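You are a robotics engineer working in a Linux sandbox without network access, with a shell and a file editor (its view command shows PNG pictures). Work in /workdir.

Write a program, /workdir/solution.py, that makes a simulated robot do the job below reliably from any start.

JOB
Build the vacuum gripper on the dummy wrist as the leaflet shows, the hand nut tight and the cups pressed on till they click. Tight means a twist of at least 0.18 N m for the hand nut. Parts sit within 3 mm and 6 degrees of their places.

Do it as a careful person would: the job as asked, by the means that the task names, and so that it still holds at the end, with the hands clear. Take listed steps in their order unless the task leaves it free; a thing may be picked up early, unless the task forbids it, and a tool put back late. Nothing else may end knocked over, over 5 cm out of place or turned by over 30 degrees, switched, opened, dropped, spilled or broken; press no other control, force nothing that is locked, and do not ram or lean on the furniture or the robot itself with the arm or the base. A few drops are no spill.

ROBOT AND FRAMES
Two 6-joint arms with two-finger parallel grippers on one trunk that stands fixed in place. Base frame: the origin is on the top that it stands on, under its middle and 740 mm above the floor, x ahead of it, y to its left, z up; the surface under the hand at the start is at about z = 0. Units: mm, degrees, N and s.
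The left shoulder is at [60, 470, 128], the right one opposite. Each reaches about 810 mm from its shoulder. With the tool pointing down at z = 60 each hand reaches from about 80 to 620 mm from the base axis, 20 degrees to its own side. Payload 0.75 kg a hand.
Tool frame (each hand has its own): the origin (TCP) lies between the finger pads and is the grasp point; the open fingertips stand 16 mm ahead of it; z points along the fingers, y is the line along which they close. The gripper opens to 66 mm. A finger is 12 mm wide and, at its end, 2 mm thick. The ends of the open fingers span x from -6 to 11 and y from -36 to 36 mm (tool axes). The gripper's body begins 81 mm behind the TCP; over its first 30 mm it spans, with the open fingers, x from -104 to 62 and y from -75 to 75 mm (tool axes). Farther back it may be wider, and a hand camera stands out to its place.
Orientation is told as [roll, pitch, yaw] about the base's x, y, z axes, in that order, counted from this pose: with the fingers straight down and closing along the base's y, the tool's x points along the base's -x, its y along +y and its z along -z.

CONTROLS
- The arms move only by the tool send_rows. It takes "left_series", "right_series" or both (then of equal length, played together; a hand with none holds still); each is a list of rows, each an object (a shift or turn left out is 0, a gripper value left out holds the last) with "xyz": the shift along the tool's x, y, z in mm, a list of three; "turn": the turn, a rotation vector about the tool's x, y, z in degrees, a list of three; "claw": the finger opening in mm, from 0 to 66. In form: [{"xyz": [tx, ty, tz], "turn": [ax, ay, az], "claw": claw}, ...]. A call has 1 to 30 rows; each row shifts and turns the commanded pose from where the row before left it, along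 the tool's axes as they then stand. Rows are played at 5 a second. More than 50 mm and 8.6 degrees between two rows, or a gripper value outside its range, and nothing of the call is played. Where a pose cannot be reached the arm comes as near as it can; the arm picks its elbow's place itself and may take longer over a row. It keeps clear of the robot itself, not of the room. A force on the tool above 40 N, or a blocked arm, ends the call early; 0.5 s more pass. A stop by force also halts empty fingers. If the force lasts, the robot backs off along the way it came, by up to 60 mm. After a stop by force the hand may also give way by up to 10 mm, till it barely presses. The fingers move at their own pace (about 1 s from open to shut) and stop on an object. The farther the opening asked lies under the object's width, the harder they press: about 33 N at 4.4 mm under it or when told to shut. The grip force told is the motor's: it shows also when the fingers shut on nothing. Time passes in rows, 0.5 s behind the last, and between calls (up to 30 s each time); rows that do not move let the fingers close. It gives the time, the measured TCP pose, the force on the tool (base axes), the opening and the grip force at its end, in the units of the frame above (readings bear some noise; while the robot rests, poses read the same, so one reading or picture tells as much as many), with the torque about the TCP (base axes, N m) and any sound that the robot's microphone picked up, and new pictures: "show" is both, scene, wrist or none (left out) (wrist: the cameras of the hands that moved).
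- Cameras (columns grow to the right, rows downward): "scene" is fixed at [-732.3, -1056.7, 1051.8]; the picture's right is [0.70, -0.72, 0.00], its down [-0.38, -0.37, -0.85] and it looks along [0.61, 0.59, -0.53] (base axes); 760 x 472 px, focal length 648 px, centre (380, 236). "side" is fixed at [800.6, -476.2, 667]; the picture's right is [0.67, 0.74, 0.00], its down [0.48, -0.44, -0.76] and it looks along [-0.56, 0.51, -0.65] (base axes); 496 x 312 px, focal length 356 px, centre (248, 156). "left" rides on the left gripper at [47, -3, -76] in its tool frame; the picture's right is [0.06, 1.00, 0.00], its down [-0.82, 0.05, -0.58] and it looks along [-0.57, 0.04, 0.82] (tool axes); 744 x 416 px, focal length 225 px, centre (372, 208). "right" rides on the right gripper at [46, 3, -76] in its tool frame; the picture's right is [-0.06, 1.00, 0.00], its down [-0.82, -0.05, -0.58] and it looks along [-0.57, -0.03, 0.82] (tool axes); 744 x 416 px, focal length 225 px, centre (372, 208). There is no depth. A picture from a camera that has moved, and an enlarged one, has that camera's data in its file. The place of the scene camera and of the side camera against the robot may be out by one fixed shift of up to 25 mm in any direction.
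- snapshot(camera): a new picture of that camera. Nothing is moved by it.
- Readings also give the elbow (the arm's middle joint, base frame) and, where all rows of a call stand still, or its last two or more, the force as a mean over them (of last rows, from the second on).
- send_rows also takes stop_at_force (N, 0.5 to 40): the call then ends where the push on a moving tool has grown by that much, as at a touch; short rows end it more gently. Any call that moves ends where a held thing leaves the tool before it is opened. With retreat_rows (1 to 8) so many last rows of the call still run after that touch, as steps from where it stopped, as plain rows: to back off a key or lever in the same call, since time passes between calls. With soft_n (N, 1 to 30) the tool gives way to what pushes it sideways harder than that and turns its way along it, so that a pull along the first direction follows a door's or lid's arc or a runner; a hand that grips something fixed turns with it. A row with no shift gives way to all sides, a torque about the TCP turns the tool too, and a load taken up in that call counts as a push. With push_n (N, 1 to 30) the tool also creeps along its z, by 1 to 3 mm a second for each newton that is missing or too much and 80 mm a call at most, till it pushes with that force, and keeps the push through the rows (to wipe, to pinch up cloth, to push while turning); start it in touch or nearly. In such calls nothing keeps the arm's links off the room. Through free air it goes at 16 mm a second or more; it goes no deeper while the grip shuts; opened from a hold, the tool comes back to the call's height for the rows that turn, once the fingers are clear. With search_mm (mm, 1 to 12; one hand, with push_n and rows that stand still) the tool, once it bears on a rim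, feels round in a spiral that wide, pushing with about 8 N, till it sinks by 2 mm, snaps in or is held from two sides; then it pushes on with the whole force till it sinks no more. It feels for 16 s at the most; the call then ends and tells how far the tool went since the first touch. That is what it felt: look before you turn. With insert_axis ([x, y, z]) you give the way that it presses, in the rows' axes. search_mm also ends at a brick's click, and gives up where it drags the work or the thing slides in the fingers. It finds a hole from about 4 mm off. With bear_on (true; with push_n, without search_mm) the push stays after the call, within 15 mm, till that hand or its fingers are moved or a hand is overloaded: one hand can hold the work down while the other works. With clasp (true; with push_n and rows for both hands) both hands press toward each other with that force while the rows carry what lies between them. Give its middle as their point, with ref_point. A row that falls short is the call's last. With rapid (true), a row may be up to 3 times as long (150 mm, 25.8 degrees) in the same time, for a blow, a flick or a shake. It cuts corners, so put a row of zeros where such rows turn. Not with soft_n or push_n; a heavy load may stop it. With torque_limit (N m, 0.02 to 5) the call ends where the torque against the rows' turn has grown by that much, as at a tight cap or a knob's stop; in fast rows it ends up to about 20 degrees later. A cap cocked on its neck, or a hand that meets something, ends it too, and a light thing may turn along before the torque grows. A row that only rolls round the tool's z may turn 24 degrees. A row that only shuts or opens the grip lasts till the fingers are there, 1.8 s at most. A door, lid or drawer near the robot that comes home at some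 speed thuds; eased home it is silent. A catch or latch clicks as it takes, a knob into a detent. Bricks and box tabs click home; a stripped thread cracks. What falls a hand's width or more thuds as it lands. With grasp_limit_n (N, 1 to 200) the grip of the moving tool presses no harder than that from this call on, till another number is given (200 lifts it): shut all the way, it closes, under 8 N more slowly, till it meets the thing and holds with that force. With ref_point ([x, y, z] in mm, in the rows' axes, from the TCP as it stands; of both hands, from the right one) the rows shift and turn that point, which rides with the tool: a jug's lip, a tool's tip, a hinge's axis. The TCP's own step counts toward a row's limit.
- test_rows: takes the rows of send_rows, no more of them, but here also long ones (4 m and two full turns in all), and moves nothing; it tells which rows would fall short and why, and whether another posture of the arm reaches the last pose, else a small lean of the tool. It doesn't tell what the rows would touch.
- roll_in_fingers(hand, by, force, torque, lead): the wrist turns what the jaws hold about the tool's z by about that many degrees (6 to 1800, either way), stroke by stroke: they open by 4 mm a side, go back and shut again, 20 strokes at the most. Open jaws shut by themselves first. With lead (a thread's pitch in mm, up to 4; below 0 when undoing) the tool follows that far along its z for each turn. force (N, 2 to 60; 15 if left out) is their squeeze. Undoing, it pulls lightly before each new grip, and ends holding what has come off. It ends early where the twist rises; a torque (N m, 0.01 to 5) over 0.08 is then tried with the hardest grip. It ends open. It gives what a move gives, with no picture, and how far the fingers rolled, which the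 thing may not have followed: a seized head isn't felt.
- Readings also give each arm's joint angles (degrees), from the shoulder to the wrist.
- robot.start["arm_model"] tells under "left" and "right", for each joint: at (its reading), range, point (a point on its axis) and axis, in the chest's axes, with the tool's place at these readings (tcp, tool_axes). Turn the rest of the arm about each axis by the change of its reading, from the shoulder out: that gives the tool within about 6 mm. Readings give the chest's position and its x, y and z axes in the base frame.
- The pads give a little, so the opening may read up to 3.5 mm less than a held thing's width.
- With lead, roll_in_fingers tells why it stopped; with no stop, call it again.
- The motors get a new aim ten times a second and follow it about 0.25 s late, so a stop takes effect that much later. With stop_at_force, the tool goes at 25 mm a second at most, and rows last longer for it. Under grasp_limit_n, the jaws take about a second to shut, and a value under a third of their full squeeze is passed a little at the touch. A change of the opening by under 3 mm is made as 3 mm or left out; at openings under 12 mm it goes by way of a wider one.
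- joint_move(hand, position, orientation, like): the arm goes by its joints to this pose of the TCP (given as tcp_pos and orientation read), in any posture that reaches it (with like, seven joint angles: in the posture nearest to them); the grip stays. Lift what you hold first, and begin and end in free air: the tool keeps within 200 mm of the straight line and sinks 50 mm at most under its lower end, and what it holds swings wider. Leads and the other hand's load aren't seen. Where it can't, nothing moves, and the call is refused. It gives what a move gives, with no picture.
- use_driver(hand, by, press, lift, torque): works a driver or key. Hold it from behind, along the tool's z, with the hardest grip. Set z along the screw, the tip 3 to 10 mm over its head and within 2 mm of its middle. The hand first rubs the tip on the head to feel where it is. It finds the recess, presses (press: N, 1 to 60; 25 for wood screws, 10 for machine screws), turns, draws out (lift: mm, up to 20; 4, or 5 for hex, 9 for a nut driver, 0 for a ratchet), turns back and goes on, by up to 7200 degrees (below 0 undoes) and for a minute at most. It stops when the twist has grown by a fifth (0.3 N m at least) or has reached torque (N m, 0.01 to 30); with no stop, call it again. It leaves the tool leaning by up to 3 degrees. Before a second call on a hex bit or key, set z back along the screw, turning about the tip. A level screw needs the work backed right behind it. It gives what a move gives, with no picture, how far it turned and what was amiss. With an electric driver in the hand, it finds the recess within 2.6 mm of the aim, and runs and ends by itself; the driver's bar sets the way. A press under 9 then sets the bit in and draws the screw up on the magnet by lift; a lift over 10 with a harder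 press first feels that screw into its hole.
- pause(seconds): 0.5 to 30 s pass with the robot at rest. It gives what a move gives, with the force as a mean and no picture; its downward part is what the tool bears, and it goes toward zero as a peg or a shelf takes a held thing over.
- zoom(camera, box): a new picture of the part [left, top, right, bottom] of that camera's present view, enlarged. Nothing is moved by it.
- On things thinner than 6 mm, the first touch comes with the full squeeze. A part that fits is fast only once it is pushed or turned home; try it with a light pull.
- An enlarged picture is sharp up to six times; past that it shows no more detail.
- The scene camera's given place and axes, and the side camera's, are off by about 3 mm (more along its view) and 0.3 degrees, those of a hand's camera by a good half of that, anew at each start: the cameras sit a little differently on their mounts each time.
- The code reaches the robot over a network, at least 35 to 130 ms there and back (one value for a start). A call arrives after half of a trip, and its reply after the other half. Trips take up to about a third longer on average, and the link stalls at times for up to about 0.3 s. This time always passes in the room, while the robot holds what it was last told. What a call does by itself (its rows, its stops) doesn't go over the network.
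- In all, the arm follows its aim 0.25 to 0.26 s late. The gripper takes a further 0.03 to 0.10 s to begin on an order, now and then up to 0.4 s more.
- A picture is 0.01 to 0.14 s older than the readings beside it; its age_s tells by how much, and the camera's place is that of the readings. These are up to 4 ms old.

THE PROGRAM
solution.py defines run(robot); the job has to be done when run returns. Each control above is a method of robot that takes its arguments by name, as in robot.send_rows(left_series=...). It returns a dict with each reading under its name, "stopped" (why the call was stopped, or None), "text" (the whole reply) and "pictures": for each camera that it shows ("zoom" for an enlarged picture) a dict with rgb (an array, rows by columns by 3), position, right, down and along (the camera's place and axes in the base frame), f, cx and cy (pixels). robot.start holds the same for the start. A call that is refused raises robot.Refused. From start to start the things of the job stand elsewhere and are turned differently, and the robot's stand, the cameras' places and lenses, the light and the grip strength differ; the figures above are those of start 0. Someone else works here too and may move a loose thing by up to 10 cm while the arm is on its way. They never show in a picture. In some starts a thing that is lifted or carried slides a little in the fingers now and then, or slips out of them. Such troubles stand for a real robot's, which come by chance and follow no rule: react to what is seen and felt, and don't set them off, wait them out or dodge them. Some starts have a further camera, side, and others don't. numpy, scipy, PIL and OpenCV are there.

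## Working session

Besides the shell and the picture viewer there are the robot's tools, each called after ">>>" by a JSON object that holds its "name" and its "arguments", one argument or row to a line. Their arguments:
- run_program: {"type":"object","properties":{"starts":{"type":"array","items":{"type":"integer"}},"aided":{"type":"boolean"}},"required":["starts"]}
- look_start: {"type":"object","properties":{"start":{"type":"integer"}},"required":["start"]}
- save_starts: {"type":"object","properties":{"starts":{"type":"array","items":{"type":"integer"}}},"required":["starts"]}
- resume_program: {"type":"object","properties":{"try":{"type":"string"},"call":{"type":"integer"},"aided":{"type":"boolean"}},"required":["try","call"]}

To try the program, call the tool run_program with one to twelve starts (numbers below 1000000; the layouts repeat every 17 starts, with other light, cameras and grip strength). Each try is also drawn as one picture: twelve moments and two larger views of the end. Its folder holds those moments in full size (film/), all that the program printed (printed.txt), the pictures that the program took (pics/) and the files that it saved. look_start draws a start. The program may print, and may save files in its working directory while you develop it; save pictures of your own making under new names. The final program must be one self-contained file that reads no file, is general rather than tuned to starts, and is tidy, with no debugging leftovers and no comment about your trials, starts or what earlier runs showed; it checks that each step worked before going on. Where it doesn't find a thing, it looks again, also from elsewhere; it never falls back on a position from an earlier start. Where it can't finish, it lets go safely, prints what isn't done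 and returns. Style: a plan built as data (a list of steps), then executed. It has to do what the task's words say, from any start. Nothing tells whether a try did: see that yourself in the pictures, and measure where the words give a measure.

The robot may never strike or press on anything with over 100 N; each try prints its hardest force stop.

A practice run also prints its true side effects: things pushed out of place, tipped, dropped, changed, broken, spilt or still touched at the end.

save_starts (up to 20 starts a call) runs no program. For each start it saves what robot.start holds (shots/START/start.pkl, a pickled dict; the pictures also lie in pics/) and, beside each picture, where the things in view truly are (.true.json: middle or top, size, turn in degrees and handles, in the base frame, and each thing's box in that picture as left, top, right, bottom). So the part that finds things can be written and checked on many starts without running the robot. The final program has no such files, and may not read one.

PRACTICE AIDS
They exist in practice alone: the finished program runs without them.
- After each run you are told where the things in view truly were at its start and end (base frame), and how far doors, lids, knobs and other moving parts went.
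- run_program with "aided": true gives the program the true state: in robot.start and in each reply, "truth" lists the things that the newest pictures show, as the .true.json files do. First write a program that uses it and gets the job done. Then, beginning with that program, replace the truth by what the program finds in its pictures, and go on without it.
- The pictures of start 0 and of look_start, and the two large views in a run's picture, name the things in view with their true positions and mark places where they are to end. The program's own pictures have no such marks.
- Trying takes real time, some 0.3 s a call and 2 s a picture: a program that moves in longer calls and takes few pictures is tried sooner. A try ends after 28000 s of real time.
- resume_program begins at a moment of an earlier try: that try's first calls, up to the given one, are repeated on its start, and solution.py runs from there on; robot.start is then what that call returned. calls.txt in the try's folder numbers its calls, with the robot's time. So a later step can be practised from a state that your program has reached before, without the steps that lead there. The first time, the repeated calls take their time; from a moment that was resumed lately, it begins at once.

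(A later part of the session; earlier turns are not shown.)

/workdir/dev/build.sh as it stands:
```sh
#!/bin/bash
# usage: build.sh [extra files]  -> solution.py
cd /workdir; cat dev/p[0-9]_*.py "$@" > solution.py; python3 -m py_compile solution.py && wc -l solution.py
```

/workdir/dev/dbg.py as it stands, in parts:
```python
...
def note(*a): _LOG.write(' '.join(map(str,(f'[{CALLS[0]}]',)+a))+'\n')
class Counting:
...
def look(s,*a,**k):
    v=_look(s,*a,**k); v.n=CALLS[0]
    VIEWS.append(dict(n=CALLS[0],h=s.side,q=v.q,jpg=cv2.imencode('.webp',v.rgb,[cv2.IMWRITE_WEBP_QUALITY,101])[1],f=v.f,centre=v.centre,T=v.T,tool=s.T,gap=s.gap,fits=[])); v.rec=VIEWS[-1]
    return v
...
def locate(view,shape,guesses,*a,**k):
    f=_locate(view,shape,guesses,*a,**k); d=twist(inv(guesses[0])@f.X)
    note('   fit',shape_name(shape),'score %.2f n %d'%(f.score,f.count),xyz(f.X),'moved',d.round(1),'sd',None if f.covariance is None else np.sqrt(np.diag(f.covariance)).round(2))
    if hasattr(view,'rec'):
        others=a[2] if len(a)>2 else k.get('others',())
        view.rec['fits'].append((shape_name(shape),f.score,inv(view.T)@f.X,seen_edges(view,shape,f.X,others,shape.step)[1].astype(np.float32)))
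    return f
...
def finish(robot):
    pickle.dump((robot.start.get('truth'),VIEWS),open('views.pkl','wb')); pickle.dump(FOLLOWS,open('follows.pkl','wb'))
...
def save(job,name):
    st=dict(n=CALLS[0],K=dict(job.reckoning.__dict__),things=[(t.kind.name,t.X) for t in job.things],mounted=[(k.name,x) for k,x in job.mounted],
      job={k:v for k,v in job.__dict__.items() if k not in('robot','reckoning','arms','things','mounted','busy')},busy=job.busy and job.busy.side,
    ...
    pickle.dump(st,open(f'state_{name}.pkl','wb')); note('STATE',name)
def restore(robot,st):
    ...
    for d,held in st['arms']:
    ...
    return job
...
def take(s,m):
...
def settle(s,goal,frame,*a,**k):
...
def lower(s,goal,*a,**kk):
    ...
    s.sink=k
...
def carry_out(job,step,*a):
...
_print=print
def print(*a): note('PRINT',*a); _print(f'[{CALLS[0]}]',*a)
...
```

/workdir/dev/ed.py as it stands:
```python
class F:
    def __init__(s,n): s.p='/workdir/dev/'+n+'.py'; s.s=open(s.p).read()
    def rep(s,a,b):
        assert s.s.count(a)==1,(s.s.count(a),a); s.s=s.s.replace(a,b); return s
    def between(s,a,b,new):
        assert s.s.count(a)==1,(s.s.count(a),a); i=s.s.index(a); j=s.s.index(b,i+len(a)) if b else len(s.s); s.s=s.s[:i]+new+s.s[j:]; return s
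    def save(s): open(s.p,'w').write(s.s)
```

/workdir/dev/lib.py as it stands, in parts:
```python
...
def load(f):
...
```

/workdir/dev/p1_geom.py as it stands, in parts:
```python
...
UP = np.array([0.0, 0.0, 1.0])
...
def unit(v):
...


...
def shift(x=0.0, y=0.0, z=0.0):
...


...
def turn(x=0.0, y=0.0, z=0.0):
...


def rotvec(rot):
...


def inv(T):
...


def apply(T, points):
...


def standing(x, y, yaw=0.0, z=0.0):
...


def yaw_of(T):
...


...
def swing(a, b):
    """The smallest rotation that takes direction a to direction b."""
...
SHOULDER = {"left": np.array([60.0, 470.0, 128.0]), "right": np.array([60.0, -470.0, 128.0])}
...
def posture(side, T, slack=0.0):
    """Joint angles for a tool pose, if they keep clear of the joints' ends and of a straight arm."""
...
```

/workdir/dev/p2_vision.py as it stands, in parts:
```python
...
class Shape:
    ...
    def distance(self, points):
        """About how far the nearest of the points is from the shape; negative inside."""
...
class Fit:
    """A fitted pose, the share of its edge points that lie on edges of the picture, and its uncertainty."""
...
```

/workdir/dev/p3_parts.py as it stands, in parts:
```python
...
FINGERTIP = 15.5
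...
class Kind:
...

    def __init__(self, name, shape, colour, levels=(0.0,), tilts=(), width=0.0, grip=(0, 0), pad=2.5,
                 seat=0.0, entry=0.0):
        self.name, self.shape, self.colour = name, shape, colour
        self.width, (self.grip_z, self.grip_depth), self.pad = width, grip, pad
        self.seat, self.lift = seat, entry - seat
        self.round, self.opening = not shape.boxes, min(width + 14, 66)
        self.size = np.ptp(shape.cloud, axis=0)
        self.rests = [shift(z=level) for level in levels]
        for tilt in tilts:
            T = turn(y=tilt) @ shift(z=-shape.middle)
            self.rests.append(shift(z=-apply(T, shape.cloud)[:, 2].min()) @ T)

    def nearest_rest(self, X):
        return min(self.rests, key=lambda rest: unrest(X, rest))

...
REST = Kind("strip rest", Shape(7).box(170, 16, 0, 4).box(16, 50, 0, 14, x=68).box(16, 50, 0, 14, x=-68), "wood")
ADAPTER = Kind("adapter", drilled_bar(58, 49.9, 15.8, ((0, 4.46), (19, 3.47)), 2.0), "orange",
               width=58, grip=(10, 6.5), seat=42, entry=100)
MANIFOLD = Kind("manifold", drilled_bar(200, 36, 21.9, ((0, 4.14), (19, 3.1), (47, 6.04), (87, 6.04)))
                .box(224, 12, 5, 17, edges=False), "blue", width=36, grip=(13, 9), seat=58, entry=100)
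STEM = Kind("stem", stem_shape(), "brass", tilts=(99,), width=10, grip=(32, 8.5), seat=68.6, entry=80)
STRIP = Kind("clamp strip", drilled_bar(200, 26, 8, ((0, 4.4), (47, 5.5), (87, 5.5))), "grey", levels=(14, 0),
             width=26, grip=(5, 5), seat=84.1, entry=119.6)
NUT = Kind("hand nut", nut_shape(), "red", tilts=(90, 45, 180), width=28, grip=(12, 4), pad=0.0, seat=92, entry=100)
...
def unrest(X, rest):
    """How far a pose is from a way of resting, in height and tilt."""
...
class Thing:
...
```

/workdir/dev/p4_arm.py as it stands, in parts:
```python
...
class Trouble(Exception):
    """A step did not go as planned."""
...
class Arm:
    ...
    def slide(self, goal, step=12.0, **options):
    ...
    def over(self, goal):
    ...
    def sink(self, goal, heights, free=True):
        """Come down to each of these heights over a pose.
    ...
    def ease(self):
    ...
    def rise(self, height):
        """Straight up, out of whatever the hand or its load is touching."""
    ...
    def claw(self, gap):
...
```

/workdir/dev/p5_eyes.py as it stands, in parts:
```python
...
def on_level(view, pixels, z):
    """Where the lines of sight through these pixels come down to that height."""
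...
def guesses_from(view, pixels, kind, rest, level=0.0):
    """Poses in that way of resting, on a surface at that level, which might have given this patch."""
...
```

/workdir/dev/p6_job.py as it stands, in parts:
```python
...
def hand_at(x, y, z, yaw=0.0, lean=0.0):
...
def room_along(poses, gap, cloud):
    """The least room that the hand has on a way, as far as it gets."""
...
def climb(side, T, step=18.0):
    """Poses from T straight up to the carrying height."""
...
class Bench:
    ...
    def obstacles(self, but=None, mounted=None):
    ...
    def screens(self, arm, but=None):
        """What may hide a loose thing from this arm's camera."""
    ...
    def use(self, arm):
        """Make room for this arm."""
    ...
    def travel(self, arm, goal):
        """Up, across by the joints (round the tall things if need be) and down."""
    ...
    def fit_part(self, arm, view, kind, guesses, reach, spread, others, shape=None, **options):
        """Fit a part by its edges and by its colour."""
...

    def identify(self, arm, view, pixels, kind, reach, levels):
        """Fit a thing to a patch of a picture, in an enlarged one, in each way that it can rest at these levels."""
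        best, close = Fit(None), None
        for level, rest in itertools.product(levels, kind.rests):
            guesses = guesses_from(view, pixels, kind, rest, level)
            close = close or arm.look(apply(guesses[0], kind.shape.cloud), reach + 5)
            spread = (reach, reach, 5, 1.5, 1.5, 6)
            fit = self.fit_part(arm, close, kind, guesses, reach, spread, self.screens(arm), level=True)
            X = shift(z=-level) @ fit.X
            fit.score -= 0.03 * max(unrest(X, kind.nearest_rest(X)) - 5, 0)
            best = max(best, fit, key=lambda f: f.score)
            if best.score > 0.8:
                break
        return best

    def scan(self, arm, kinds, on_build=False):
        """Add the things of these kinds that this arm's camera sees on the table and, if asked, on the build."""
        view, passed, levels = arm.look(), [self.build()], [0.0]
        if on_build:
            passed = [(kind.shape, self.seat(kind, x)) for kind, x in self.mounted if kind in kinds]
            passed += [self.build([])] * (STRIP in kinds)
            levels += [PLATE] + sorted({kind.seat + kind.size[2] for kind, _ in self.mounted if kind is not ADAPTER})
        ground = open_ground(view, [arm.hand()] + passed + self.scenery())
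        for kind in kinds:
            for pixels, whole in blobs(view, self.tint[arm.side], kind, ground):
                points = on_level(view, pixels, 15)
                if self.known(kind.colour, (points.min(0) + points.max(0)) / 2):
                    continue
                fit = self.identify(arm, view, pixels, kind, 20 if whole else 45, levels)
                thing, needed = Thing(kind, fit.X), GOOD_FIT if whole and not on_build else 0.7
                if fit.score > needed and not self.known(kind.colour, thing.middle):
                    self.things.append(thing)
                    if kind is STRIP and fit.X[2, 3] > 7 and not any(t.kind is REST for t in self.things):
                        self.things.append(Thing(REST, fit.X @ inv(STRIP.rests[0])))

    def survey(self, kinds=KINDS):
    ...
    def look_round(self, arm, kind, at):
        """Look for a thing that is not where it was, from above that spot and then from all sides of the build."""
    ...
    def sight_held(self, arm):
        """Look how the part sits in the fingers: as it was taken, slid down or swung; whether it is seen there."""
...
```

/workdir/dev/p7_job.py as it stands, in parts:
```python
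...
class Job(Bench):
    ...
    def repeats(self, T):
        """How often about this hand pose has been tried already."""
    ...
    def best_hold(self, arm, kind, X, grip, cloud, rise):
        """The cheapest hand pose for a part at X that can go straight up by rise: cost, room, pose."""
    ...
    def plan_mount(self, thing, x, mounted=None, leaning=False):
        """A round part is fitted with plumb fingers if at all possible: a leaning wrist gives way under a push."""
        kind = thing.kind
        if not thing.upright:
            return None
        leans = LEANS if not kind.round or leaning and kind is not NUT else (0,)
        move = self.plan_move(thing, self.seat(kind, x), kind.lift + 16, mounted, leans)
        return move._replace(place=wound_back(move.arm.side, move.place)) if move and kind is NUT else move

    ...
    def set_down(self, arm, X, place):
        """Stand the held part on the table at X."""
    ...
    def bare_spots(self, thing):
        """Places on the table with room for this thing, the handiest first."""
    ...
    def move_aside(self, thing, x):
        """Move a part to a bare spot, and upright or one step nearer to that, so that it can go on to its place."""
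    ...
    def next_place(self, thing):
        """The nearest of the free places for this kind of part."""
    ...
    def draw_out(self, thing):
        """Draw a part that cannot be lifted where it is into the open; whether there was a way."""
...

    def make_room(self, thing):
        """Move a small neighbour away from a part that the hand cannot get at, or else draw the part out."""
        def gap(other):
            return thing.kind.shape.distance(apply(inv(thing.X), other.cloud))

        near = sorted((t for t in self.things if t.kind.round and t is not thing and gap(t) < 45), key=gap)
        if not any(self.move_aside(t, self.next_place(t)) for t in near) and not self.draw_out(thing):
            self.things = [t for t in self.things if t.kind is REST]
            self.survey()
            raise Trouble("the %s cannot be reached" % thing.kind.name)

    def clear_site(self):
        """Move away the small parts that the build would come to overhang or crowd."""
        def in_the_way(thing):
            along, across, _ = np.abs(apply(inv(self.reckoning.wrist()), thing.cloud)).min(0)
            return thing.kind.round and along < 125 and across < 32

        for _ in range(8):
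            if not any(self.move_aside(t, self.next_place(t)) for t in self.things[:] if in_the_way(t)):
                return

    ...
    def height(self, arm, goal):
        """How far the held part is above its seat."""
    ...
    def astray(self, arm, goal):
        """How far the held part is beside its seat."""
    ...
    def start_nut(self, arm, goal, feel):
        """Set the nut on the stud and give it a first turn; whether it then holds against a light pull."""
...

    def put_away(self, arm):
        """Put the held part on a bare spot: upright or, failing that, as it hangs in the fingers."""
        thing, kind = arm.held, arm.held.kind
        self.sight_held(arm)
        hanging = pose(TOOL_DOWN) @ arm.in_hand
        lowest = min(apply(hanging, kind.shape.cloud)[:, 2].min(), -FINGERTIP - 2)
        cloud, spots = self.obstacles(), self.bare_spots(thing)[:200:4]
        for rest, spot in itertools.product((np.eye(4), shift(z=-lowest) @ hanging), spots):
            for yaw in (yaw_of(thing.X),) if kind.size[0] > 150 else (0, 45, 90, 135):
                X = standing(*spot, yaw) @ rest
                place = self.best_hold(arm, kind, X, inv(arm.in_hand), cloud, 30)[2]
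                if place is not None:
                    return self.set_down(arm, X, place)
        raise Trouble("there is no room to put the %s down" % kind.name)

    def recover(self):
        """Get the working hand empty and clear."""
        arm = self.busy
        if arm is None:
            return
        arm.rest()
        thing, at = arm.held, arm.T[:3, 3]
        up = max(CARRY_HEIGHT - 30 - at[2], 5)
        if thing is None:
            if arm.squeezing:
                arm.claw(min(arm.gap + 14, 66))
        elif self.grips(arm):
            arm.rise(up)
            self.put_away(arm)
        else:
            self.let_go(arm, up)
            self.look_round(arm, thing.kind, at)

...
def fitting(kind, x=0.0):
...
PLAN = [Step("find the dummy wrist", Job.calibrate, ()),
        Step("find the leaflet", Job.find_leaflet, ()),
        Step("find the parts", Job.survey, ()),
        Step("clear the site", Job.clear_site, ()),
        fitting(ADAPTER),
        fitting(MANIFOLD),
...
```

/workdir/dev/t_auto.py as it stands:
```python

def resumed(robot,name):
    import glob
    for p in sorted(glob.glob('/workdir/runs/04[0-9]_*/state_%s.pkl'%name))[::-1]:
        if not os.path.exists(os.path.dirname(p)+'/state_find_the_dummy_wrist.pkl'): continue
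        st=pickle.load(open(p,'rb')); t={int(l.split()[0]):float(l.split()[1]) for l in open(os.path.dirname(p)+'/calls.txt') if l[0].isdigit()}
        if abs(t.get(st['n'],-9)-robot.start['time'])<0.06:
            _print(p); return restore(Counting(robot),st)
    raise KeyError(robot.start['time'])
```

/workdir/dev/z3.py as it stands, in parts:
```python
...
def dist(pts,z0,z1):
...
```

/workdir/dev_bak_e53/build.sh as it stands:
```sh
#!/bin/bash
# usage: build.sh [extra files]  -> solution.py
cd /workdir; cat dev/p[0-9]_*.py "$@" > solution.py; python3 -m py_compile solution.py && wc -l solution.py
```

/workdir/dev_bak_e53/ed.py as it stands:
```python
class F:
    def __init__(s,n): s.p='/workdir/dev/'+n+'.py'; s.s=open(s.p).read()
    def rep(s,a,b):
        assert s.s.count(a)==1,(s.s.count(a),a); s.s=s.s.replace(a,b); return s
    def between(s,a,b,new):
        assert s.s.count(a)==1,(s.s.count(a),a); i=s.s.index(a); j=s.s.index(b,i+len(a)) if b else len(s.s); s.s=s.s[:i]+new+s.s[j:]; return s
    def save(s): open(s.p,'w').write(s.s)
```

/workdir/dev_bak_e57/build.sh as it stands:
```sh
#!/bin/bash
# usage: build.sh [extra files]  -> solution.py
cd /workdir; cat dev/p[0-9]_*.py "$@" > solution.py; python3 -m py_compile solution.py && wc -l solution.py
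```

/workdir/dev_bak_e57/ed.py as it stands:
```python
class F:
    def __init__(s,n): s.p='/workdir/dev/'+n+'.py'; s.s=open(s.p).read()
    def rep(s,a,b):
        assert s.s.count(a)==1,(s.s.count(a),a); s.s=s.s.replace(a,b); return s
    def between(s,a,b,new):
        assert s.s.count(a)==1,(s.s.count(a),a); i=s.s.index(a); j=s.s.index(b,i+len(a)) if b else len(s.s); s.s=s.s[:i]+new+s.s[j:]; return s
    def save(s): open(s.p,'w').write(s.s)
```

```bash
cd /workdir; cat > dev/e59.py <<'EOF'
import sys; sys.path.insert(0,'/workdir/dev')
from ed import F
f=F('p3_parts')
f.rep('''        self.size = np.ptp(shape.cloud, axis=0)
''','''        self.size = np.ptp(shape.cloud, axis=0)
        self.long = self.size[0] > 150
''').save()
F('p5_eyes').rep('kind.size[0] > 150','kind.long').rep('GOOD_FIT = 0.6\n','GOOD_FIT, SURE_FIT = 0.6, 0.8\n').save()
f=F('p6_job')
f.rep('''        """Fit a part by its edges and by its colour."""''','''        """Fit a part by its edges and by its colour; a bar that fits poorly is also tried one hole farther on."""''')
f.rep('''        return locate(view, shape, guesses, reach, spread, others, judge=judge, **options)
''','''        fits = [locate(view, shape, guesses, reach, spread, others, judge=judge, **options)]
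        if kind.long and 0.4 < fits[0].score < SURE_FIT:
            fits += [locate(view, shape, [fits[0].X @ shift(along)], 8, spread, others, judge=judge, **options)
                     for along in (-40, 40)]
        return max(fits, key=lambda f: f.score)
''')
f.rep('if best.score > 0.8:','if best.score > SURE_FIT:').save()
f=F('p7_job')
f.s=f.s.replace('kind.size[0] > 150','kind.long')
f.rep('''TIGHT = 0.3
''','''TIGHT = 0.3
# where to try the strip: toward the arm's foot (a push makes the arm creep outward), sideways, and turned
STRIP_TRIALS = ((1.2, 0, 0), (2.2, 0, 0), (1.2, 0, 0.8), (1.2, 0, -0.8), (0, 0, 0), (1.2, 1.2, 0), (1.2, -1.2, 0))
''')
f.rep('''    def click_on(self, arm, goal):
''','''    def thread_on(self, arm, goal):
        """Lower the strip over the stems, lifting it and trying close by where it catches; whether it is down."""
        seated = goal @ arm.in_hand
        inward = unit((SHOULDER[arm.side] - seated[:3, 3]) * (1, 1, 0))
        for back, aside, spin in STRIP_TRIALS:
            trial = shift(*back * inward + aside * np.cross(UP, inward)) @ seated @ turn(z=spin) @ inv(arm.in_hand)
            arm.sink(trial, [arm.over(trial) - 2], free=False)
            arm.settle(trial, arm.in_hand, (0.7, 0.7, 1.0, 1.0, 0.5), 2)
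            arm.lower(trial, STRIP.lift - 12, 9)
            if self.height(arm, goal) < 2.5:
                return self.astray(arm, goal) < 4.5
            arm.ease()
            arm.rise(8)
        return False

    def click_on(self, arm, goal):
''')
f.rep('''            if kind is NUT:
                on = self.start_nut(arm, goal, attempt % 2)
            else:
''','''            if kind is NUT:
                on = self.start_nut(arm, goal, attempt % 2)
            elif kind is STRIP:
                on = self.thread_on(arm, goal)
            else:
''').save()
EOF
python3 dev/e59.py; cat > dev/t_strip.py <<'EOF'

def run(robot):
    job=resumed(robot,'clamp_strip'); robot=job.robot
    try: carry_out(job,fitting(STRIP))
    except Exception as e: note(traceback.format_exc()); print('EXC',repr(e))
    finish(robot)
    _print(''.join(l[:170]+'\n' for l in open('log.txt').read().split('\n') if 'lowered' in l or 'TAKE' in l))
EOF
dev/build.sh dev/dbg.py dev/t_auto.py dev/t_strip.py
```

```text
2038 solution.py
```

>>> {"name": "resume_program", "arguments": {
  "try": "044_start274",
  "call": 289
}}

```text
start 274: the program ran to its end; ended at 477 s after 31 calls; force stops 0; side effects: none; picture: runs/049_start274/film.png
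truly, at the start (base frame, mm): wrist adapter middle [121.0, 72.0, 8.0], turned -54.0 degrees; vacuum manifold middle [356.0, 200.0, 11.0], turned 94.0 degrees; cup stem middle [351.0, -248.0, 26.0], turned -167.0 degrees; cup stem middle [341.0, -153.0, 26.0], turned 10.0 degrees; cup stem middle [236.0, -284.0, 26.0], turned 100.0 degrees; cup stem middle [293.0, -218.0, 26.0], turned -45.0 degrees; clamp strip middle [235.0, 229.0, 18.0], turned -122.0 degrees; hand nut middle [135.0, -89.0, 9.0], turned 50.0 degrees; suction cup middle [190.0, -353.0, 12.0], turned -88.0 degrees; suction cup middle [115.0, -299.0, 12.0], turned -136.0 degrees; suction cup middle [435.0, -238.0, 12.0], turned 32.0 degrees; suction cup middle [210.0, -224.0, 12.0], turned -55.0 degrees; stem holder middle [305.0, -355.0, 9.0], turned -90.0 degrees; strip rest middle [235.0, 229.0, 7.0], turned -122.0 degrees; leaflet middle [575.0, -163.0, 133.0], turned -90.0 degrees
truly, at the end (base frame, mm): wrist adapter middle [255.0, -120.0, 50.0], turned -90.0 degrees; vacuum manifold middle [255.0, -120.0, 69.0], turned -89.0 degrees; cup stem middle [256.0, -167.0, 94.0], turned -130.0 degrees; cup stem middle [256.0, -207.0, 94.0], turned 46.0 degrees; cup stem middle [254.0, -33.0, 94.0], turned 108.0 degrees; cup stem middle [254.0, -73.0, 94.0], turned -42.0 degrees; clamp strip middle [255.0, -120.0, 88.0], turned 91.0 degrees; hand nut middle [135.0, -89.0, 9.0], turned 50.0 degrees; suction cup middle [190.0, -353.0, 12.0], turned -88.0 degrees; suction cup middle [115.0, -299.0, 12.0], turned -136.0 degrees; suction cup middle [435.0, -238.0, 12.0], turned 32.0 degrees; suction cup middle [154.0, -219.0, 12.0], turned -8.0 degrees; stem holder middle [305.0, -355.0, 9.0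], turned -90.0 degrees; leaflet middle [575.0, -163.0, 133.0], turned -90.0 degrees; strip rest middle [236.0, 229.0, 7.0], turned -122.0 degrees
/workdir/runs/044_start274/state_clamp_strip.pkl
[289] TAKE clamp strip left slant 28 28 cost 8.6 room 12.0 (244.3 228.7 17.1 | 57.2 tilt 0.4) q [-69.  13. 118.  24.  69.  41.] [ -68.   38.   61.  -13.   55. -153.]
[316]    lowered 20(-0.5,0.9) 10(-0.9,0.6) 6(-0.9,0.5) 2(-1.0,0.3) -1(-0.4,0.2) -1(-0.1,-0.5) -1(0.2,-1.0) F [-1.2  3.6  8. ] tilt 0.6
```

>>> {"name": "resume_program", "arguments": {
  "try": "044_start278",
  "call": 259
}}

```text
start 278: the program ran to its end; ended at 431 s after 46 calls; force stops 0; side effects: none; picture: runs/050_start278/film.png
truly, at the start (base frame, mm): wrist adapter middle [393.0, -172.0, 8.0], turned -69.0 degrees; vacuum manifold middle [322.0, 44.0, 11.0], turned -74.0 degrees; cup stem middle [95.0, -229.0, 26.0], turned 163.0 degrees; cup stem middle [155.0, -176.0, 26.0], turned -22.0 degrees; cup stem middle [229.0, -483.0, 26.0], turned 57.0 degrees; cup stem middle [226.0, -411.0, 26.0], turned 157.0 degrees; clamp strip middle [203.0, 238.0, 18.0], turned -80.0 degrees; hand nut middle [94.0, 210.0, 9.0], turned 48.0 degrees; suction cup middle [391.0, -292.0, 12.0], turned 90.0 degrees; suction cup middle [228.0, -363.0, 12.0], turned -5.0 degrees; suction cup middle [113.0, -107.0, 12.0], turned -12.0 degrees; suction cup middle [221.0, -226.0, 12.0], turned 144.0 degrees; stem holder middle [305.0, -355.0, 9.0], turned -90.0 degrees; leaflet middle [572.0, -163.0, 133.0], turned -96.0 degrees; strip rest middle [203.0, 238.0, 7.0], turned -80.0 degrees
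truly, at the end (base frame, mm): wrist adapter middle [255.0, -120.0, 50.0], turned -90.0 degrees; vacuum manifold middle [255.0, -120.0, 69.0], turned -89.0 degrees; cup stem middle [254.0, -33.0, 94.0], turned 136.0 degrees; cup stem middle [255.0, -73.0, 94.0], turned -44.0 degrees; cup stem middle [256.0, -207.0, 94.0], turned 84.0 degrees; cup stem middle [255.0, -167.0, 94.0], turned -135.0 degrees; clamp strip middle [255.0, -121.0, 88.0], turned 90.0 degrees; hand nut middle [94.0, 210.0, 9.0], turned 48.0 degrees; suction cup middle [391.0, -292.0, 12.0], turned 90.0 degrees; suction cup middle [228.0, -363.0, 12.0], turned -5.0 degrees; suction cup middle [113.0, -107.0, 12.0], turned -12.0 degrees; suction cup middle [178.0, -262.0, 12.0], turned 160.0 degrees; stem holder middle [305.0, -355.0, 9.0], turned -90.0 degrees; leaflet middle [572.0, -163.0, 133.0], turned -96.0 degrees; strip rest middle [203.0, 238.0, 7.0], turned -80.0 degrees
/workdir/runs/044_start278/state_clamp_strip.pkl
[259] TAKE clamp strip left slant 28 28 cost 8.0 room 12.0 (205.8 239.4 13.5 | 99.6 tilt 0.3) q [-64.  16. 114.   8.  77.  13.] [ -68.   37.   63.  -13.   54. -152.]
[282]    lowered 33(-0.1,-1.6) 30(-0.2,-1.4) 27(-0.2,-1.5) 26(0.3,-2.3) 26(0.9,-4.0) F [ 1.7 -1.8 11.2] tilt 0.4
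[292]    lowered 26(0.5,-1.6) 25(0.5,-2.5) 21(0.5,-2.7) 14(1.1,-1.3) 14(1.3,-2.2) F [-0.6  3.4 11.6] tilt 0.6
[301]    lowered 5(0.6,-0.6) 2(0.5,-0.7) 0(0.8,-0.7) -0(1.0,-0.8) F [-1.5  6.3 10.2] tilt 1.4
```

>>> {"name": "resume_program", "arguments": {
  "try": "040_start250",
  "call": 289
}}

```text
start 250: the program ran to its end; ended at 492 s after 33 calls; force stops 0; side effects: none; picture: runs/051_start250/film.png
truly, at the start (base frame, mm): wrist adapter middle [404.0, 80.0, 8.0], turned 115.0 degrees; vacuum manifold middle [382.0, 307.0, 11.0], turned 58.0 degrees; cup stem middle [386.0, -152.0, 26.0], turned -136.0 degrees; cup stem middle [513.0, -277.0, 26.0], turned -54.0 degrees; cup stem middle [90.0, -151.0, 26.0], turned -172.0 degrees; cup stem middle [411.0, -91.0, 26.0], turned -36.0 degrees; clamp strip middle [265.0, 315.0, 18.0], turned -90.0 degrees; hand nut middle [136.0, 193.0, 9.0], turned -120.0 degrees; suction cup middle [208.0, -68.0, 12.0], turned 176.0 degrees; suction cup middle [292.0, 80.0, 12.0], turned 138.0 degrees; suction cup middle [446.0, -278.0, 12.0], turned -32.0 degrees; suction cup middle [236.0, -357.0, 12.0], turned 70.0 degrees; stem holder middle [355.0, -255.0, 9.0], turned -90.0 degrees; leaflet middle [584.0, 1.0, 133.0], turned -86.0 degrees; strip rest middle [265.0, 315.0, 7.0], turned -90.0 degrees
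truly, at the end (base frame, mm): wrist adapter middle [305.0, -20.0, 50.0], turned 90.0 degrees; vacuum manifold middle [305.0, -20.0, 69.0], turned -89.0 degrees; cup stem middle [304.0, 27.0, 94.0], turned -113.0 degrees; cup stem middle [305.0, -107.0, 94.0], turned -83.0 degrees; cup stem middle [304.0, 66.0, 94.0], turned -135.0 degrees; cup stem middle [305.0, -67.0, 94.0], turned -14.0 degrees; clamp strip middle [304.0, -20.0, 88.0], turned -90.0 degrees; hand nut middle [136.0, 193.0, 9.0], turned -120.0 degrees; suction cup middle [208.0, -68.0, 12.0], turned 176.0 degrees; suction cup middle [206.0, 98.0, 12.0], turned 109.0 degrees; suction cup middle [446.0, -278.0, 12.0], turned -32.0 degrees; suction cup middle [236.0, -357.0, 12.0], turned 70.0 degrees; stem holder middle [355.0, -255.0, 9.0], turned -90.0 degrees; leaflet middle [584.0, 1.0, 133.0], turned -86.0 degrees; strip rest middle [265.0, 315.0, 7.0], turned -90.0 degrees
/workdir/runs/040_start250/state_clamp_strip.pkl
[289] TAKE clamp strip left slant 10 10 cost 6.9 room 12.0 (256.3 314.2 16.3 | 90.8 tilt 0.5) q [-32.  -9. 142. -13.  43.  66.] [-62.  34.  64.  -5.  73.  29.]
[318]    lowered 26(-0.1,0.5) 23(-0.2,-0.5) 15(-0.6,-0.1) 9(0.0,-0.1) 8(0.2,-0.3) 4(-0.1,-0.4) 4(-0.3,-0.1) -0(0.0,-0.5) -1(0.0,-0.6) -1(0.1,-0.7) F [-1.2  0.9 12.7] tilt
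```

>>> {"name": "resume_program", "arguments": {
  "try": "041_start264",
  "call": 253
}}

```text
start 264: the program ran to its end; ended at 437 s after 51 calls; force stops 0; side effects: none; picture: runs/052_start264/film.png
truly, at the start (base frame, mm): wrist adapter middle [102.0, 24.0, 8.0], turned -162.0 degrees; vacuum manifold middle [323.0, 257.0, 11.0], turned -100.0 degrees; cup stem middle [283.0, -78.0, 26.0], turned -34.0 degrees; cup stem middle [368.0, -298.0, 26.0], turned -45.0 degrees; cup stem middle [166.0, 124.0, 26.0], turned 25.0 degrees; cup stem middle [125.0, -265.0, 26.0], turned -23.0 degrees; clamp strip middle [164.0, 263.0, 18.0], turned -56.0 degrees; hand nut middle [369.0, 95.0, 9.0], turned 14.0 degrees; suction cup middle [220.0, -208.0, 12.0], turned -27.0 degrees; suction cup middle [361.0, 27.0, 12.0], turned -103.0 degrees; suction cup middle [391.0, -37.0, 12.0], turned -145.0 degrees; suction cup middle [386.0, -386.0, 12.0], turned -65.0 degrees; stem holder middle [305.0, -205.0, 9.0], turned -90.0 degrees; leaflet middle [580.0, 29.0, 133.0], turned -103.0 degrees; strip rest middle [164.0, 263.0, 7.0], turned -56.0 degrees
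truly, at the end (base frame, mm): wrist adapter middle [255.0, 30.0, 50.0], turned 90.0 degrees; vacuum manifold middle [255.0, 30.0, 69.0], turned -90.0 degrees; cup stem middle [255.0, 78.0, 94.0], turned -15.0 degrees; cup stem middle [254.0, -16.0, 94.0], turned -15.0 degrees; cup stem middle [255.0, 118.0, 94.0], turned 45.0 degrees; cup stem middle [254.0, -56.0, 94.0], turned -43.0 degrees; clamp strip middle [254.0, 31.0, 88.0], turned -91.0 degrees; hand nut middle [369.0, 95.0, 9.0], turned 14.0 degrees; suction cup middle [220.0, -208.0, 12.0], turned -27.0 degrees; suction cup middle [361.0, 27.0, 12.0], turned -103.0 degrees; suction cup middle [391.0, -37.0, 12.0], turned -145.0 degrees; suction cup middle [386.0, -386.0, 12.0], turned -65.0 degrees; stem holder middle [305.0, -205.0, 9.0], turned -90.0 degrees; strip rest middle [164.0, 263.0, 7.0], turned -56.0 degrees; leaflet middle [580.0, 29.0, 133.0], turned -103.0 degrees
/workdir/runs/041_start264/state_clamp_strip.pkl
[253] TAKE clamp strip left slant 1 0 cost 5.3 room 12.0 (162.7 263.7 14.9 | 124.7 tilt 0.9) q [-63.  -9. 142.  -1.  47.  -7.] [-66.  27.  76.   0.  77.  24.]
[275]    lowered 30(-0.8,0.5) 27(-0.5,-0.1) 27(-0.3,-0.1) F [ 0.3 -0.8  9.6] tilt 0.6
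[281]    lowered 27(0.3,0.0) 27(0.5,-0.4) F [ 1.2 -2.6 12.8] tilt 0.4
[290]    lowered 24(-0.8,0.7) 20(-0.6,0.8) 16(-0.5,0.1) 16(-0.1,-0.3) F [ 0.2  0.  14.7] tilt 0.4
[300]    lowered 10(0.4,-1.2) 9(0.6,-1.0) 5(0.7,-1.2) 4(0.7,-1.0) 1(0.5,-1.1) 1(0.5,-1.1) F [ 2.3 -5.5  9.3] tilt 0.5
```

>>> {"name": "resume_program", "arguments": {
  "try": "041_start261",
  "call": 260
}}

```text
start 261: the program ran to its end; ended at 455 s after 41 calls; force stops 0; side effects: none; picture: runs/053_start261/film.png
truly, at the start (base frame, mm): wrist adapter middle [393.0, -172.0, 8.0], turned -69.0 degrees; vacuum manifold middle [322.0, 44.0, 11.0], turned -74.0 degrees; cup stem middle [95.0, -229.0, 26.0], turned 163.0 degrees; cup stem middle [155.0, -176.0, 26.0], turned -22.0 degrees; cup stem middle [229.0, -483.0, 26.0], turned 57.0 degrees; cup stem middle [226.0, -411.0, 26.0], turned 157.0 degrees; clamp strip middle [203.0, 238.0, 18.0], turned -80.0 degrees; hand nut middle [94.0, 210.0, 9.0], turned 48.0 degrees; suction cup middle [391.0, -292.0, 12.0], turned 90.0 degrees; suction cup middle [228.0, -363.0, 12.0], turned -5.0 degrees; suction cup middle [113.0, -107.0, 12.0], turned -12.0 degrees; suction cup middle [221.0, -226.0, 12.0], turned 144.0 degrees; stem holder middle [305.0, -355.0, 9.0], turned -90.0 degrees; strip rest middle [203.0, 238.0, 7.0], turned -80.0 degrees; leaflet middle [572.0, -163.0, 133.0], turned -96.0 degrees
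truly, at the end (base frame, mm): wrist adapter middle [255.0, -120.0, 50.0], turned -90.0 degrees; vacuum manifold middle [255.0, -120.0, 69.0], turned -90.0 degrees; cup stem middle [255.0, -73.0, 94.0], turned 135.0 degrees; cup stem middle [256.0, -33.0, 94.0], turned -46.0 degrees; cup stem middle [255.0, -207.0, 94.0], turned 75.0 degrees; cup stem middle [255.0, -167.0, 94.0], turned -135.0 degrees; clamp strip middle [256.0, -121.0, 88.0], turned 90.0 degrees; hand nut middle [94.0, 210.0, 9.0], turned 48.0 degrees; suction cup middle [391.0, -292.0, 12.0], turned 90.0 degrees; suction cup middle [228.0, -363.0, 12.0], turned -5.0 degrees; suction cup middle [113.0, -107.0, 12.0], turned -12.0 degrees; suction cup middle [139.0, -259.0, 12.0], turned 141.0 degrees; stem holder middle [305.0, -355.0, 9.0], turned -90.0 degrees; leaflet middle [572.0, -163.0, 133.0], turned -96.0 degrees; strip rest middle [203.0, 239.0, 7.0], turned -80.0 degrees
/workdir/runs/041_start261/state_clamp_strip.pkl
[260] TAKE clamp strip left slant 28 28 cost 8.0 room 12.0 (209.0 241.5 14.1 | 99.4 tilt 0.8) q [-63.  16. 114.   8.  77.  14.] [ -68.   38.   63.  -13.   54. -152.]
[286]    lowered 23(-0.2,-1.7) 17(-0.2,-1.5) 14(-0.1,-2.6) 14(-0.2,-2.6) F [-0.2  5.1 12.7] tilt 0.6
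[297]    lowered 8(-0.1,-2.0) 5(0.1,-1.7) 4(-0.2,-2.1) -0(-0.2,-2.1) -0(-0.2,-2.1) -0(-0.3,-2.1) F [-2.2  5.  11.8] tilt 0.6
```

>>> {"name": "resume_program", "arguments": {
  "try": "040_start251",
  "call": 260
}}

```text
start 251: the program ran to its end; ended at 418 s after 33 calls; force stops 0; side effects: none; picture: runs/054_start251/film.png
truly, at the start (base frame, mm): wrist adapter middle [193.0, 11.0, 8.0], turned 166.0 degrees; vacuum manifold middle [463.0, 232.0, 11.0], turned 14.0 degrees; cup stem middle [245.0, -151.0, 26.0], turned -168.0 degrees; cup stem middle [374.0, -182.0, 26.0], turned 166.0 degrees; cup stem middle [319.0, -181.0, 26.0], turned -111.0 degrees; cup stem middle [168.0, -81.0, 26.0], turned 173.0 degrees; clamp strip middle [219.0, 194.0, 18.0], turned -117.0 degrees; hand nut middle [502.0, 320.0, 9.0], turned 128.0 degrees; suction cup middle [523.0, -356.0, 12.0], turned -111.0 degrees; suction cup middle [193.0, -262.0, 12.0], turned 26.0 degrees; suction cup middle [289.0, -395.0, 12.0], turned 52.0 degrees; suction cup middle [155.0, -207.0, 12.0], turned 57.0 degrees; strip rest middle [219.0, 194.0, 7.0], turned -117.0 degrees; stem holder middle [355.0, -305.0, 9.0], turned -90.0 degrees; leaflet middle [609.0, -89.0, 133.0], turned -75.0 degrees
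truly, at the end (base frame, mm): wrist adapter middle [305.0, -70.0, 50.0], turned -90.0 degrees; vacuum manifold middle [305.0, -70.0, 69.0], turned -91.0 degrees; cup stem middle [304.0, -157.0, 94.0], turned 73.0 degrees; cup stem middle [304.0, -117.0, 94.0], turned -171.0 degrees; cup stem middle [306.0, -23.0, 94.0], turned -104.0 degrees; cup stem middle [306.0, 17.0, 94.0], turned -158.0 degrees; clamp strip middle [306.0, -71.0, 88.0], turned 89.0 degrees; hand nut middle [502.0, 320.0, 9.0], turned 128.0 degrees; suction cup middle [523.0, -356.0, 12.0], turned -111.0 degrees; suction cup middle [193.0, -262.0, 12.0], turned 26.0 degrees; suction cup middle [289.0, -395.0, 12.0], turned 52.0 degrees; suction cup middle [155.0, -207.0, 12.0], turned 57.0 degrees; stem holder middle [355.0, -305.0, 9.0], turned -90.0 degrees; leaflet middle [609.0, -89.0, 133.0], turned -75.0 degrees; strip rest middle [219.0, 193.0, 7.0], turned -117.0 degrees
/workdir/runs/040_start251/state_clamp_strip.pkl
[260] TAKE clamp strip left slant 20 20 cost 8.5 room 12.0 (220.1 194.5 13.5 | 62.3 tilt 0.2) q [-70.  14. 115.  16.  66.  39.] [ -62.   37.   61.  -10.   65. -148.]
[289]    lowered 28(1.0,-1.0) 25(0.1,-2.1) 22(0.9,-1.5) 19(1.2,-1.8) 10(1.2,-1.0) 5(0.9,-0.5) 1(1.1,-1.0) -0(1.1,-0.8) F [ 0.9  2.1 11.1] tilt 0.6
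```

```bash
cd /workdir; cat dev/t_drop.py; cat dev/st.py; cat dev/show.py | head -30; cat dev/lib.py | head -40
```

```text
_line_up=Job.line_up; _command=Arm.command; DROP={}
def line_up(s,move,x):
    rng=DROP.setdefault('rng',np.random.default_rng(int(abs(s.robot.start['left_tcp_pos'][0]*10))+SEED)); key=move.thing.kind.name,x
    if key not in DROP:
        DROP[key]=1
        if rng.random()<CHANCE[move.thing.kind.name]: DROP['at']=rng.uniform(*WHERE)
    return _line_up(s,move,x)
Job.line_up=line_up
def command(s,aims,pace=1.0,**k):
    if 'at' not in DROP: return _command(s,aims,pace,**k)
    rows=s.rows(aims,pace); n=min(int(len(rows)*DROP.pop('at')),len(rows)-1); rows=rows[:n+3]; rows[n]['claw']=min(s.gap+12,66)
    if len(rows)>30: s.send(rows[:-30])
    s.send(rows[-30:]); s.rest(); s.claw(0); print('STAGED DROP',s.held.kind.name,(s.T[:3,3]-s.reckoning.wrist()[:3,3]).round())
    raise Trouble('dropped')
Arm.command=command
SEED=0; WHERE=(0.55,0.98); CHANCE={'adapter':.35,'manifold':.35,'stem':.2,'clamp strip':.4,'hand nut':.5,'cup':.3}
from dev.lib import *
exec(open('/workdir/dev/dbg.py').read().split('def restore')[1].split('def where')[0].join(['def restore','']))
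BYNAME={k.name:k for k in KINDS+(REST,)}; CALLS=[0]
class R: start=None
def state(p):
    st=pickle.load(open(glob.glob('/workdir/runs/'+p)[0],'rb')); return restore(R,st)
def xyz(X): return '(%.1f %.1f %.1f | %.1f tilt %.1f)'%(*X[:3,3],yaw_of(X),angle_between(X[:3,2],UP))
from dev.lib import *
run=glob.glob(f'runs/{sys.argv[1]}*')[0]; T,V=views_of(run); ns=sys.argv[2:]; raw='raw' in ns; w=next((int(a[1:]) for a in ns if a[0]=='w'),744); ns=[a for a in ns if a[0].isdigit()]
sel=[]
for a in ns:
    lo,hi=(a.split('-')*2)[:2]; sel+=[n for n in V if int(lo)<=n<=int(hi)]
mont([overlay(V[n],[] if raw else None) for n in sel],'pics/a.png',max(1,min(len(sel),1500//w)),w); print(sel)
import glob,json,pickle,os,sys
for _f in sorted(glob.glob('/workdir/dev/p[0-9]_*.py')): exec(compile(open(_f).read(),_f,'exec'))
np.set_printoptions(precision=2,suppress=True,linewidth=170)
def load(f):
    p=json.load(open(f.replace('.png','.json'))); p['rgb']=cv2.imread(f)[:,:,::-1]; return View(p)
def draw(view,items,scale=1,step=1.0,img=None):
    "items: (shape, T_cam_obj)"
    if img is None: img=cv2.resize(view.rgb[:,:,::-1],None,fx=scale,fy=scale,interpolation=cv2.INTER_CUBIC).copy()
    for sh,T in items:
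        P,_=sh.outline(inv(T)[:3,3],step); C=apply(T,P); ok=C[:,2]>5
        for s2,T2 in items: ok&=~s2.hides(apply(inv(T2),C),inv(T2)[:3,3])
        for u,v in (view.project(C[ok])+.5)*scale-.5:
            if abs(u)<1e4 and abs(v)<1e4: cv2.circle(img,(int(u*16),int(v*16)),10,(255,0,255),-1,cv2.LINE_AA,4)
    return img
from dev.mont import mont
def view_of(l):
    T=l['T']; v=View(dict(rgb=l['rgb'],f=l['f'],cx=l['centre'][0]+.5,cy=l['centre'][1]+.5,right=T[:3,0],down=T[:3,1],along=T[:3,2],position=T[:3,3])); v.q=l['q']; return v
def views_of(run):
    T,V=pickle.load(open(run+'/views.pkl','rb')); out={}
    for l in V:
        l['rgb']=cv2.imdecode(l['jpg'],1); out[l['n']]=l
    return T,out
def overlay(l,fits=None):
    im=np.ascontiguousarray(l['rgb'][:,:,::-1])
    for i,(name,score,X,px) in enumerate(l['fits'] if fits is None else fits):
        for u,v in px: cv2.circle(im,(int(u*16),int(v*16)),9,[(255,0,255),(0,255,255),(255,255,0)][i%3],-1,cv2.LINE_AA,4)
    cv2.putText(im,f"{l['n']} {l['h']} "+' '.join(f'{f[0]}:{f[1]:.2f}' for f in l['fits'][:5]),(4,408),0,.5,(0,255,0),1)
    return im
```

```bash
cd /workdir; cat > dev/e60.py <<'EOF'
import sys; sys.path.insert(0,'/workdir/dev')
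from ed import F
f=F('p3_parts')
f.rep('levels=(0.0,), tilts=(), width=0.0, grip=(0, 0), pad=2.5,\n','levels=(0.0,), tilts=(), rolls=(), width=0.0, grip=(0, 0), pad=2.5,\n')
f.between('''        for tilt in tilts:
''','''    def nearest_rest''','''        self.rests += [self.resting(T) for T in [turn(y=a) for a in tilts] + [turn(x=a) for a in rolls]]

    def resting(self, T):
        """The part so turned, with its middle over the origin and its lowest point on the table."""
        T = T @ shift(z=-self.shape.middle)
        return shift(z=-apply(T, self.shape.cloud)[:, 2].min()) @ T

''')
f.rep('''               width=58, grip=(10, 6.5)''','''               tilts=(90,), rolls=(90,), width=58, grip=(10, 6.5)''')
f.rep('''edges=False), "blue", width=36, grip=(13, 9), seat=58, entry=100)''','''edges=False), "blue",
                rolls=(90, -90), width=36, grip=(13, 9), seat=58, entry=100)''')
f.save()
f=F('p5_eyes')
f.s=f.s.rstrip('\n')+'''


def propped_guesses(view, pixels, kind, levels):
    """Poses of a part that leans on something or hangs from it, which might have given this patch."""
    tilts, step = ((8, 16, 24, 32), 5) if kind.long else ((35, 60, 85, 115), 15)
    guesses = []
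    for level, tilt in itertools.product(levels[:1] if kind.long else levels, tilts):
        rest = shift(z=level) @ kind.resting(turn(y=tilt))
        points = on_level(view, pixels, Thing(kind, rest).middle[2])
        middle = cv2.minAreaRect(points[:, :2].astype(np.float32))[0]
        guesses += [standing(*middle, yaw) @ rest for yaw in range(0, 360, step)]
    return guesses
'''
f.save()
f=F('p6_job')
f.between('    def identify(','    def scan(','''    def identify(self, arm, view, pixels, kind, reach, levels, lost):
        """Fit a thing to a patch of a picture in each way of resting at these levels; a lost one also at any slant."""
        best, close, others = Fit(None), None, self.screens(arm)
        for level, rest in itertools.product(levels, kind.rests):
            guesses = guesses_from(view, pixels, kind, rest, level)
            close = close or arm.look(apply(guesses[0], kind.shape.cloud), reach + 5)
            fit = self.fit_part(arm, close, kind, guesses, reach, (reach, reach, 5, 1.5, 1.5, 6), others, level=True)
            X = shift(z=-level) @ fit.X
            fit.score -= 0.03 * max(unrest(X, kind.nearest_rest(X)) - 5, 0)
            best = max(best, fit, key=lambda f: f.score)
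            if best.score > SURE_FIT:
                return best
        if lost:
            fit = self.fit_part(arm, close, kind, propped_guesses(view, pixels, kind, levels), reach,
                                (reach, reach, 15, 10, 10, 8), others, level=True, keep=16)
            if fit.score > max(best.score + 0.08, 0.72):
                best = fit
                best.X = fit.X @ turn(z=kind.round * math.degrees(math.atan2(-fit.X[2, 1], -fit.X[2, 0])))
        return best

''')
f.rep('20 if whole else 45, levels)','20 if whole else 45, levels, lost=len(kinds) == 1)')
f.save()
f=F('p7_job')
f.rep('''        if not thing.upright:
            goals = goals[::3]''','''        if kind.round and not thing.upright:
            goals = goals[::3]''')
f.between('    def make_room(','    def clear_site','''    def topple(self, thing):
        """Tip a bar that stands on its side back onto its foot, with the shut fingers; whether there was a way."""
        cloud, top = self.obstacles(thing), thing.cloud[:, 2].max()
        for lean, along, flip, arm in itertools.product((0, 20, 35), (0, 50, -50), (0, 180), self.arms):
            at = apply(thing.X, (along, 0, thing.kind.shape.middle))
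            T = hand_at(*at[:2], top - 7, yaw_of(thing.X) + flip, lean) @ shift(z=-FINGERTIP)
            path = [shift(*thing.X[:3, 2] * s) @ T for s in (25, 0, -22)]
            if (not self.repeats(T) and all(posture(arm.side, P, 5) is not None for P in path)
                    and room_along(climb(arm.side, path[0]) + path, 0, cloud) > 5):
                self.tried.append(T)
                self.use(arm)
                arm.claw(0)
                self.travel(arm, shift(z=25) @ path[0])
                arm.sink(path[0], (10, 0))
                arm.slide(path[-1], 3.0, free=False)
                arm.rise(60)
                arm.claw(thing.kind.opening)
                self.things.remove(thing)
                self.look_round(arm, thing.kind, thing.middle)
                return True
        return False

    def make_room(self, thing):
        """For a part that the hand cannot get at: tip it over, move a small neighbour away, or draw it out."""
        def gap(other):
            return thing.kind.shape.distance(apply(inv(thing.X), other.cloud))

        near = sorted((t for t in self.things if t.kind.round and t is not thing and gap(t) < 45), key=gap)
        if not (abs(thing.X[2, 1]) > 0.9 and self.topple(thing)
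                or any(self.move_aside(t, self.next_place(t)) for t in near) or self.draw_out(thing)):
            self.things = [t for t in self.things if t.kind is REST]
            self.survey()
            raise Trouble("the %s cannot be reached" % thing.kind.name)

''')
f.between('    def put_away(','    def recover(','''    def put_away(self, arm):
        """Put the held part on a bare spot, as nearly upright as the way that it sits in the fingers allows."""
        thing, kind = arm.held, arm.held.kind
        self.sight_held(arm)
        grip = inv(arm.in_hand)
        to_plumb = rotvec(swing(grip[:3, 2], -UP))
        cloud, spots = self.obstacles(), self.bare_spots(thing)[:200:4]
        for share, spot in itertools.product((0, 0.2, 0.5, 1), spots):
            rest = turn(*share * to_plumb)
            lowest = apply(rest, [*kind.shape.cloud, apply(grip, (0, 0, FINGERTIP + 1))])[:, 2].min()
            for yaw in (yaw_of(thing.X),) if kind.long else (0, 45, 90, 135):
                X = standing(*spot, yaw, -lowest) @ rest
                place = self.best_hold(arm, kind, X, grip, cloud, 30)[2]
                if place is not None:
                    return self.set_down(arm, X, place)
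        raise Trouble("there is no room to put the %s down" % kind.name)

''')
f.save()
EOF
python3 dev/e60.py
cat > dev/t_res.py <<'EOF'

CASES={'044_start274':(414,'clamp_strip',STRIP),'043_start256':(0,'adapter',ADAPTER),'043_start262':(0,'manifold',MANIFOLD)}
EOF
for r in 043_start256 043_start262 043_start257 043_start239; do echo $r; grep -E "PRINT|STATE" runs/$r/log.txt | cut -c1-120 | grep -B1 -A2 "STAGED" | head -24; done
```

```text
043_start256
[84] STATE adapter
[96] PRINT STAGED DROP adapter [-65.  -1. 177.]
[96] PRINT fit the adapter: dropped
[235] PRINT fit the adapter: no adapter was found within reach
043_start262
[101] STATE manifold
[113] PRINT STAGED DROP manifold [-59.  -1. 138.]
[113] PRINT fit the manifold: dropped
[241] PRINT fit the manifold: no manifold was found within reach
043_start257
[115] STATE adapter
[127] PRINT STAGED DROP adapter [-64.   0. 188.]
[127] PRINT fit the adapter: dropped
[160] STATE manifold
--
[241] STATE stem-47
[252] PRINT STAGED DROP stem [  3. -44. 136.]
[252] PRINT fit the stem at -47 mm: dropped
[296] STATE stem-87
043_start239
[84] STATE adapter
[96] PRINT STAGED DROP adapter [-85.  43. 190.]
[96] PRINT fit the adapter: dropped
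[133] STATE manifold
--
[293] STATE stem-47
[304] PRINT STAGED DROP stem [  2. -45. 136.]
[304] PRINT fit the stem at -47 mm: dropped
[426] STATE stem-87
--
[677] STATE cup+47
[690] PRINT STAGED DROP cup [  0.  43. 162.]
[690] PRINT fit the cup at +47 mm: dropped
[721] PRINT fit the cup at +47 mm: the cup is no longer where it was
```

```bash
cd /workdir; cat > dev/t_res.py <<'EOF'

import glob,re
def run(robot):
    for d in sorted(glob.glob('/workdir/runs/0[4-9][0-9]_*/'))[::-1]:
        if not os.path.exists(d+'state_find_the_dummy_wrist.pkl'): continue
        t={int(l.split()[0]):float(l.split()[1]) for l in open(d+'calls.txt') if l[0].isdigit()}
        L=open(d+'log.txt').read().split('\n')
        hits=[i for i,l in enumerate(L) if ('dropped' in l or 'left the tool;' in l) and 'PRINT' in l and abs(t[int(l[1:l.index(']')])]-robot.start['time'])<0.06]
        if hits: break
    L=L[:hits[0]+1]; n=int(L[-1][1:L[-1].index(']')]); name=[l for l in L if 'STATE' in l][-1].split()[-1]; _print(d,n,name)
    robot=Counting(robot); job=restore(robot,pickle.load(open(d+'state_%s.pkl'%name,'rb'))); CALLS[0]=n
    k=max(i for i,l in enumerate(L) if 'STATE' in l); takes=[re.search(r'TAKE (.*) (left|right) slant.*?\(([-\d.]+) ([-\d.]+)',l) for l in L[k:] if 'TAKE' in l]
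    m=takes[0]; thing=min((t for t in job.things if t.kind.name==m[1]),key=lambda t:math.dist(t.X[:2,3],(float(m[3]),float(m[4])))); job.things.remove(thing)
    arm=job.busy=job.arms[takes[-1][2]=='right']
    try:
        for a in job.arms: a.take(robot.start)
        arm.rest(); arm.claw(0); arm.held=thing; arm.in_hand=shift(z=20); job.recover()
        first=next(i for i,s in enumerate(PLAN) if s.name.replace('fit the ','').replace(' mm','').replace(' at ','').replace(' ','_')==name)
        for step in PLAN[first:first+(4 if 'stem' in name or 'cup' in name else 1)]:
            if step.action is Job.mount and step.arguments[0] is thing.kind and not carry_out(job,step,3): break
    except Exception as e: note(traceback.format_exc()); print('EXC',repr(e))
    finish(robot)
    _print(''.join(l[:150]+'\n' for l in open('log.txt').read().split('\n') if 'DRAW' in l or 'TAKE' in l))
EOF
dev/build.sh dev/dbg.py dev/t_res.py
```

```text
2091 solution.py
```

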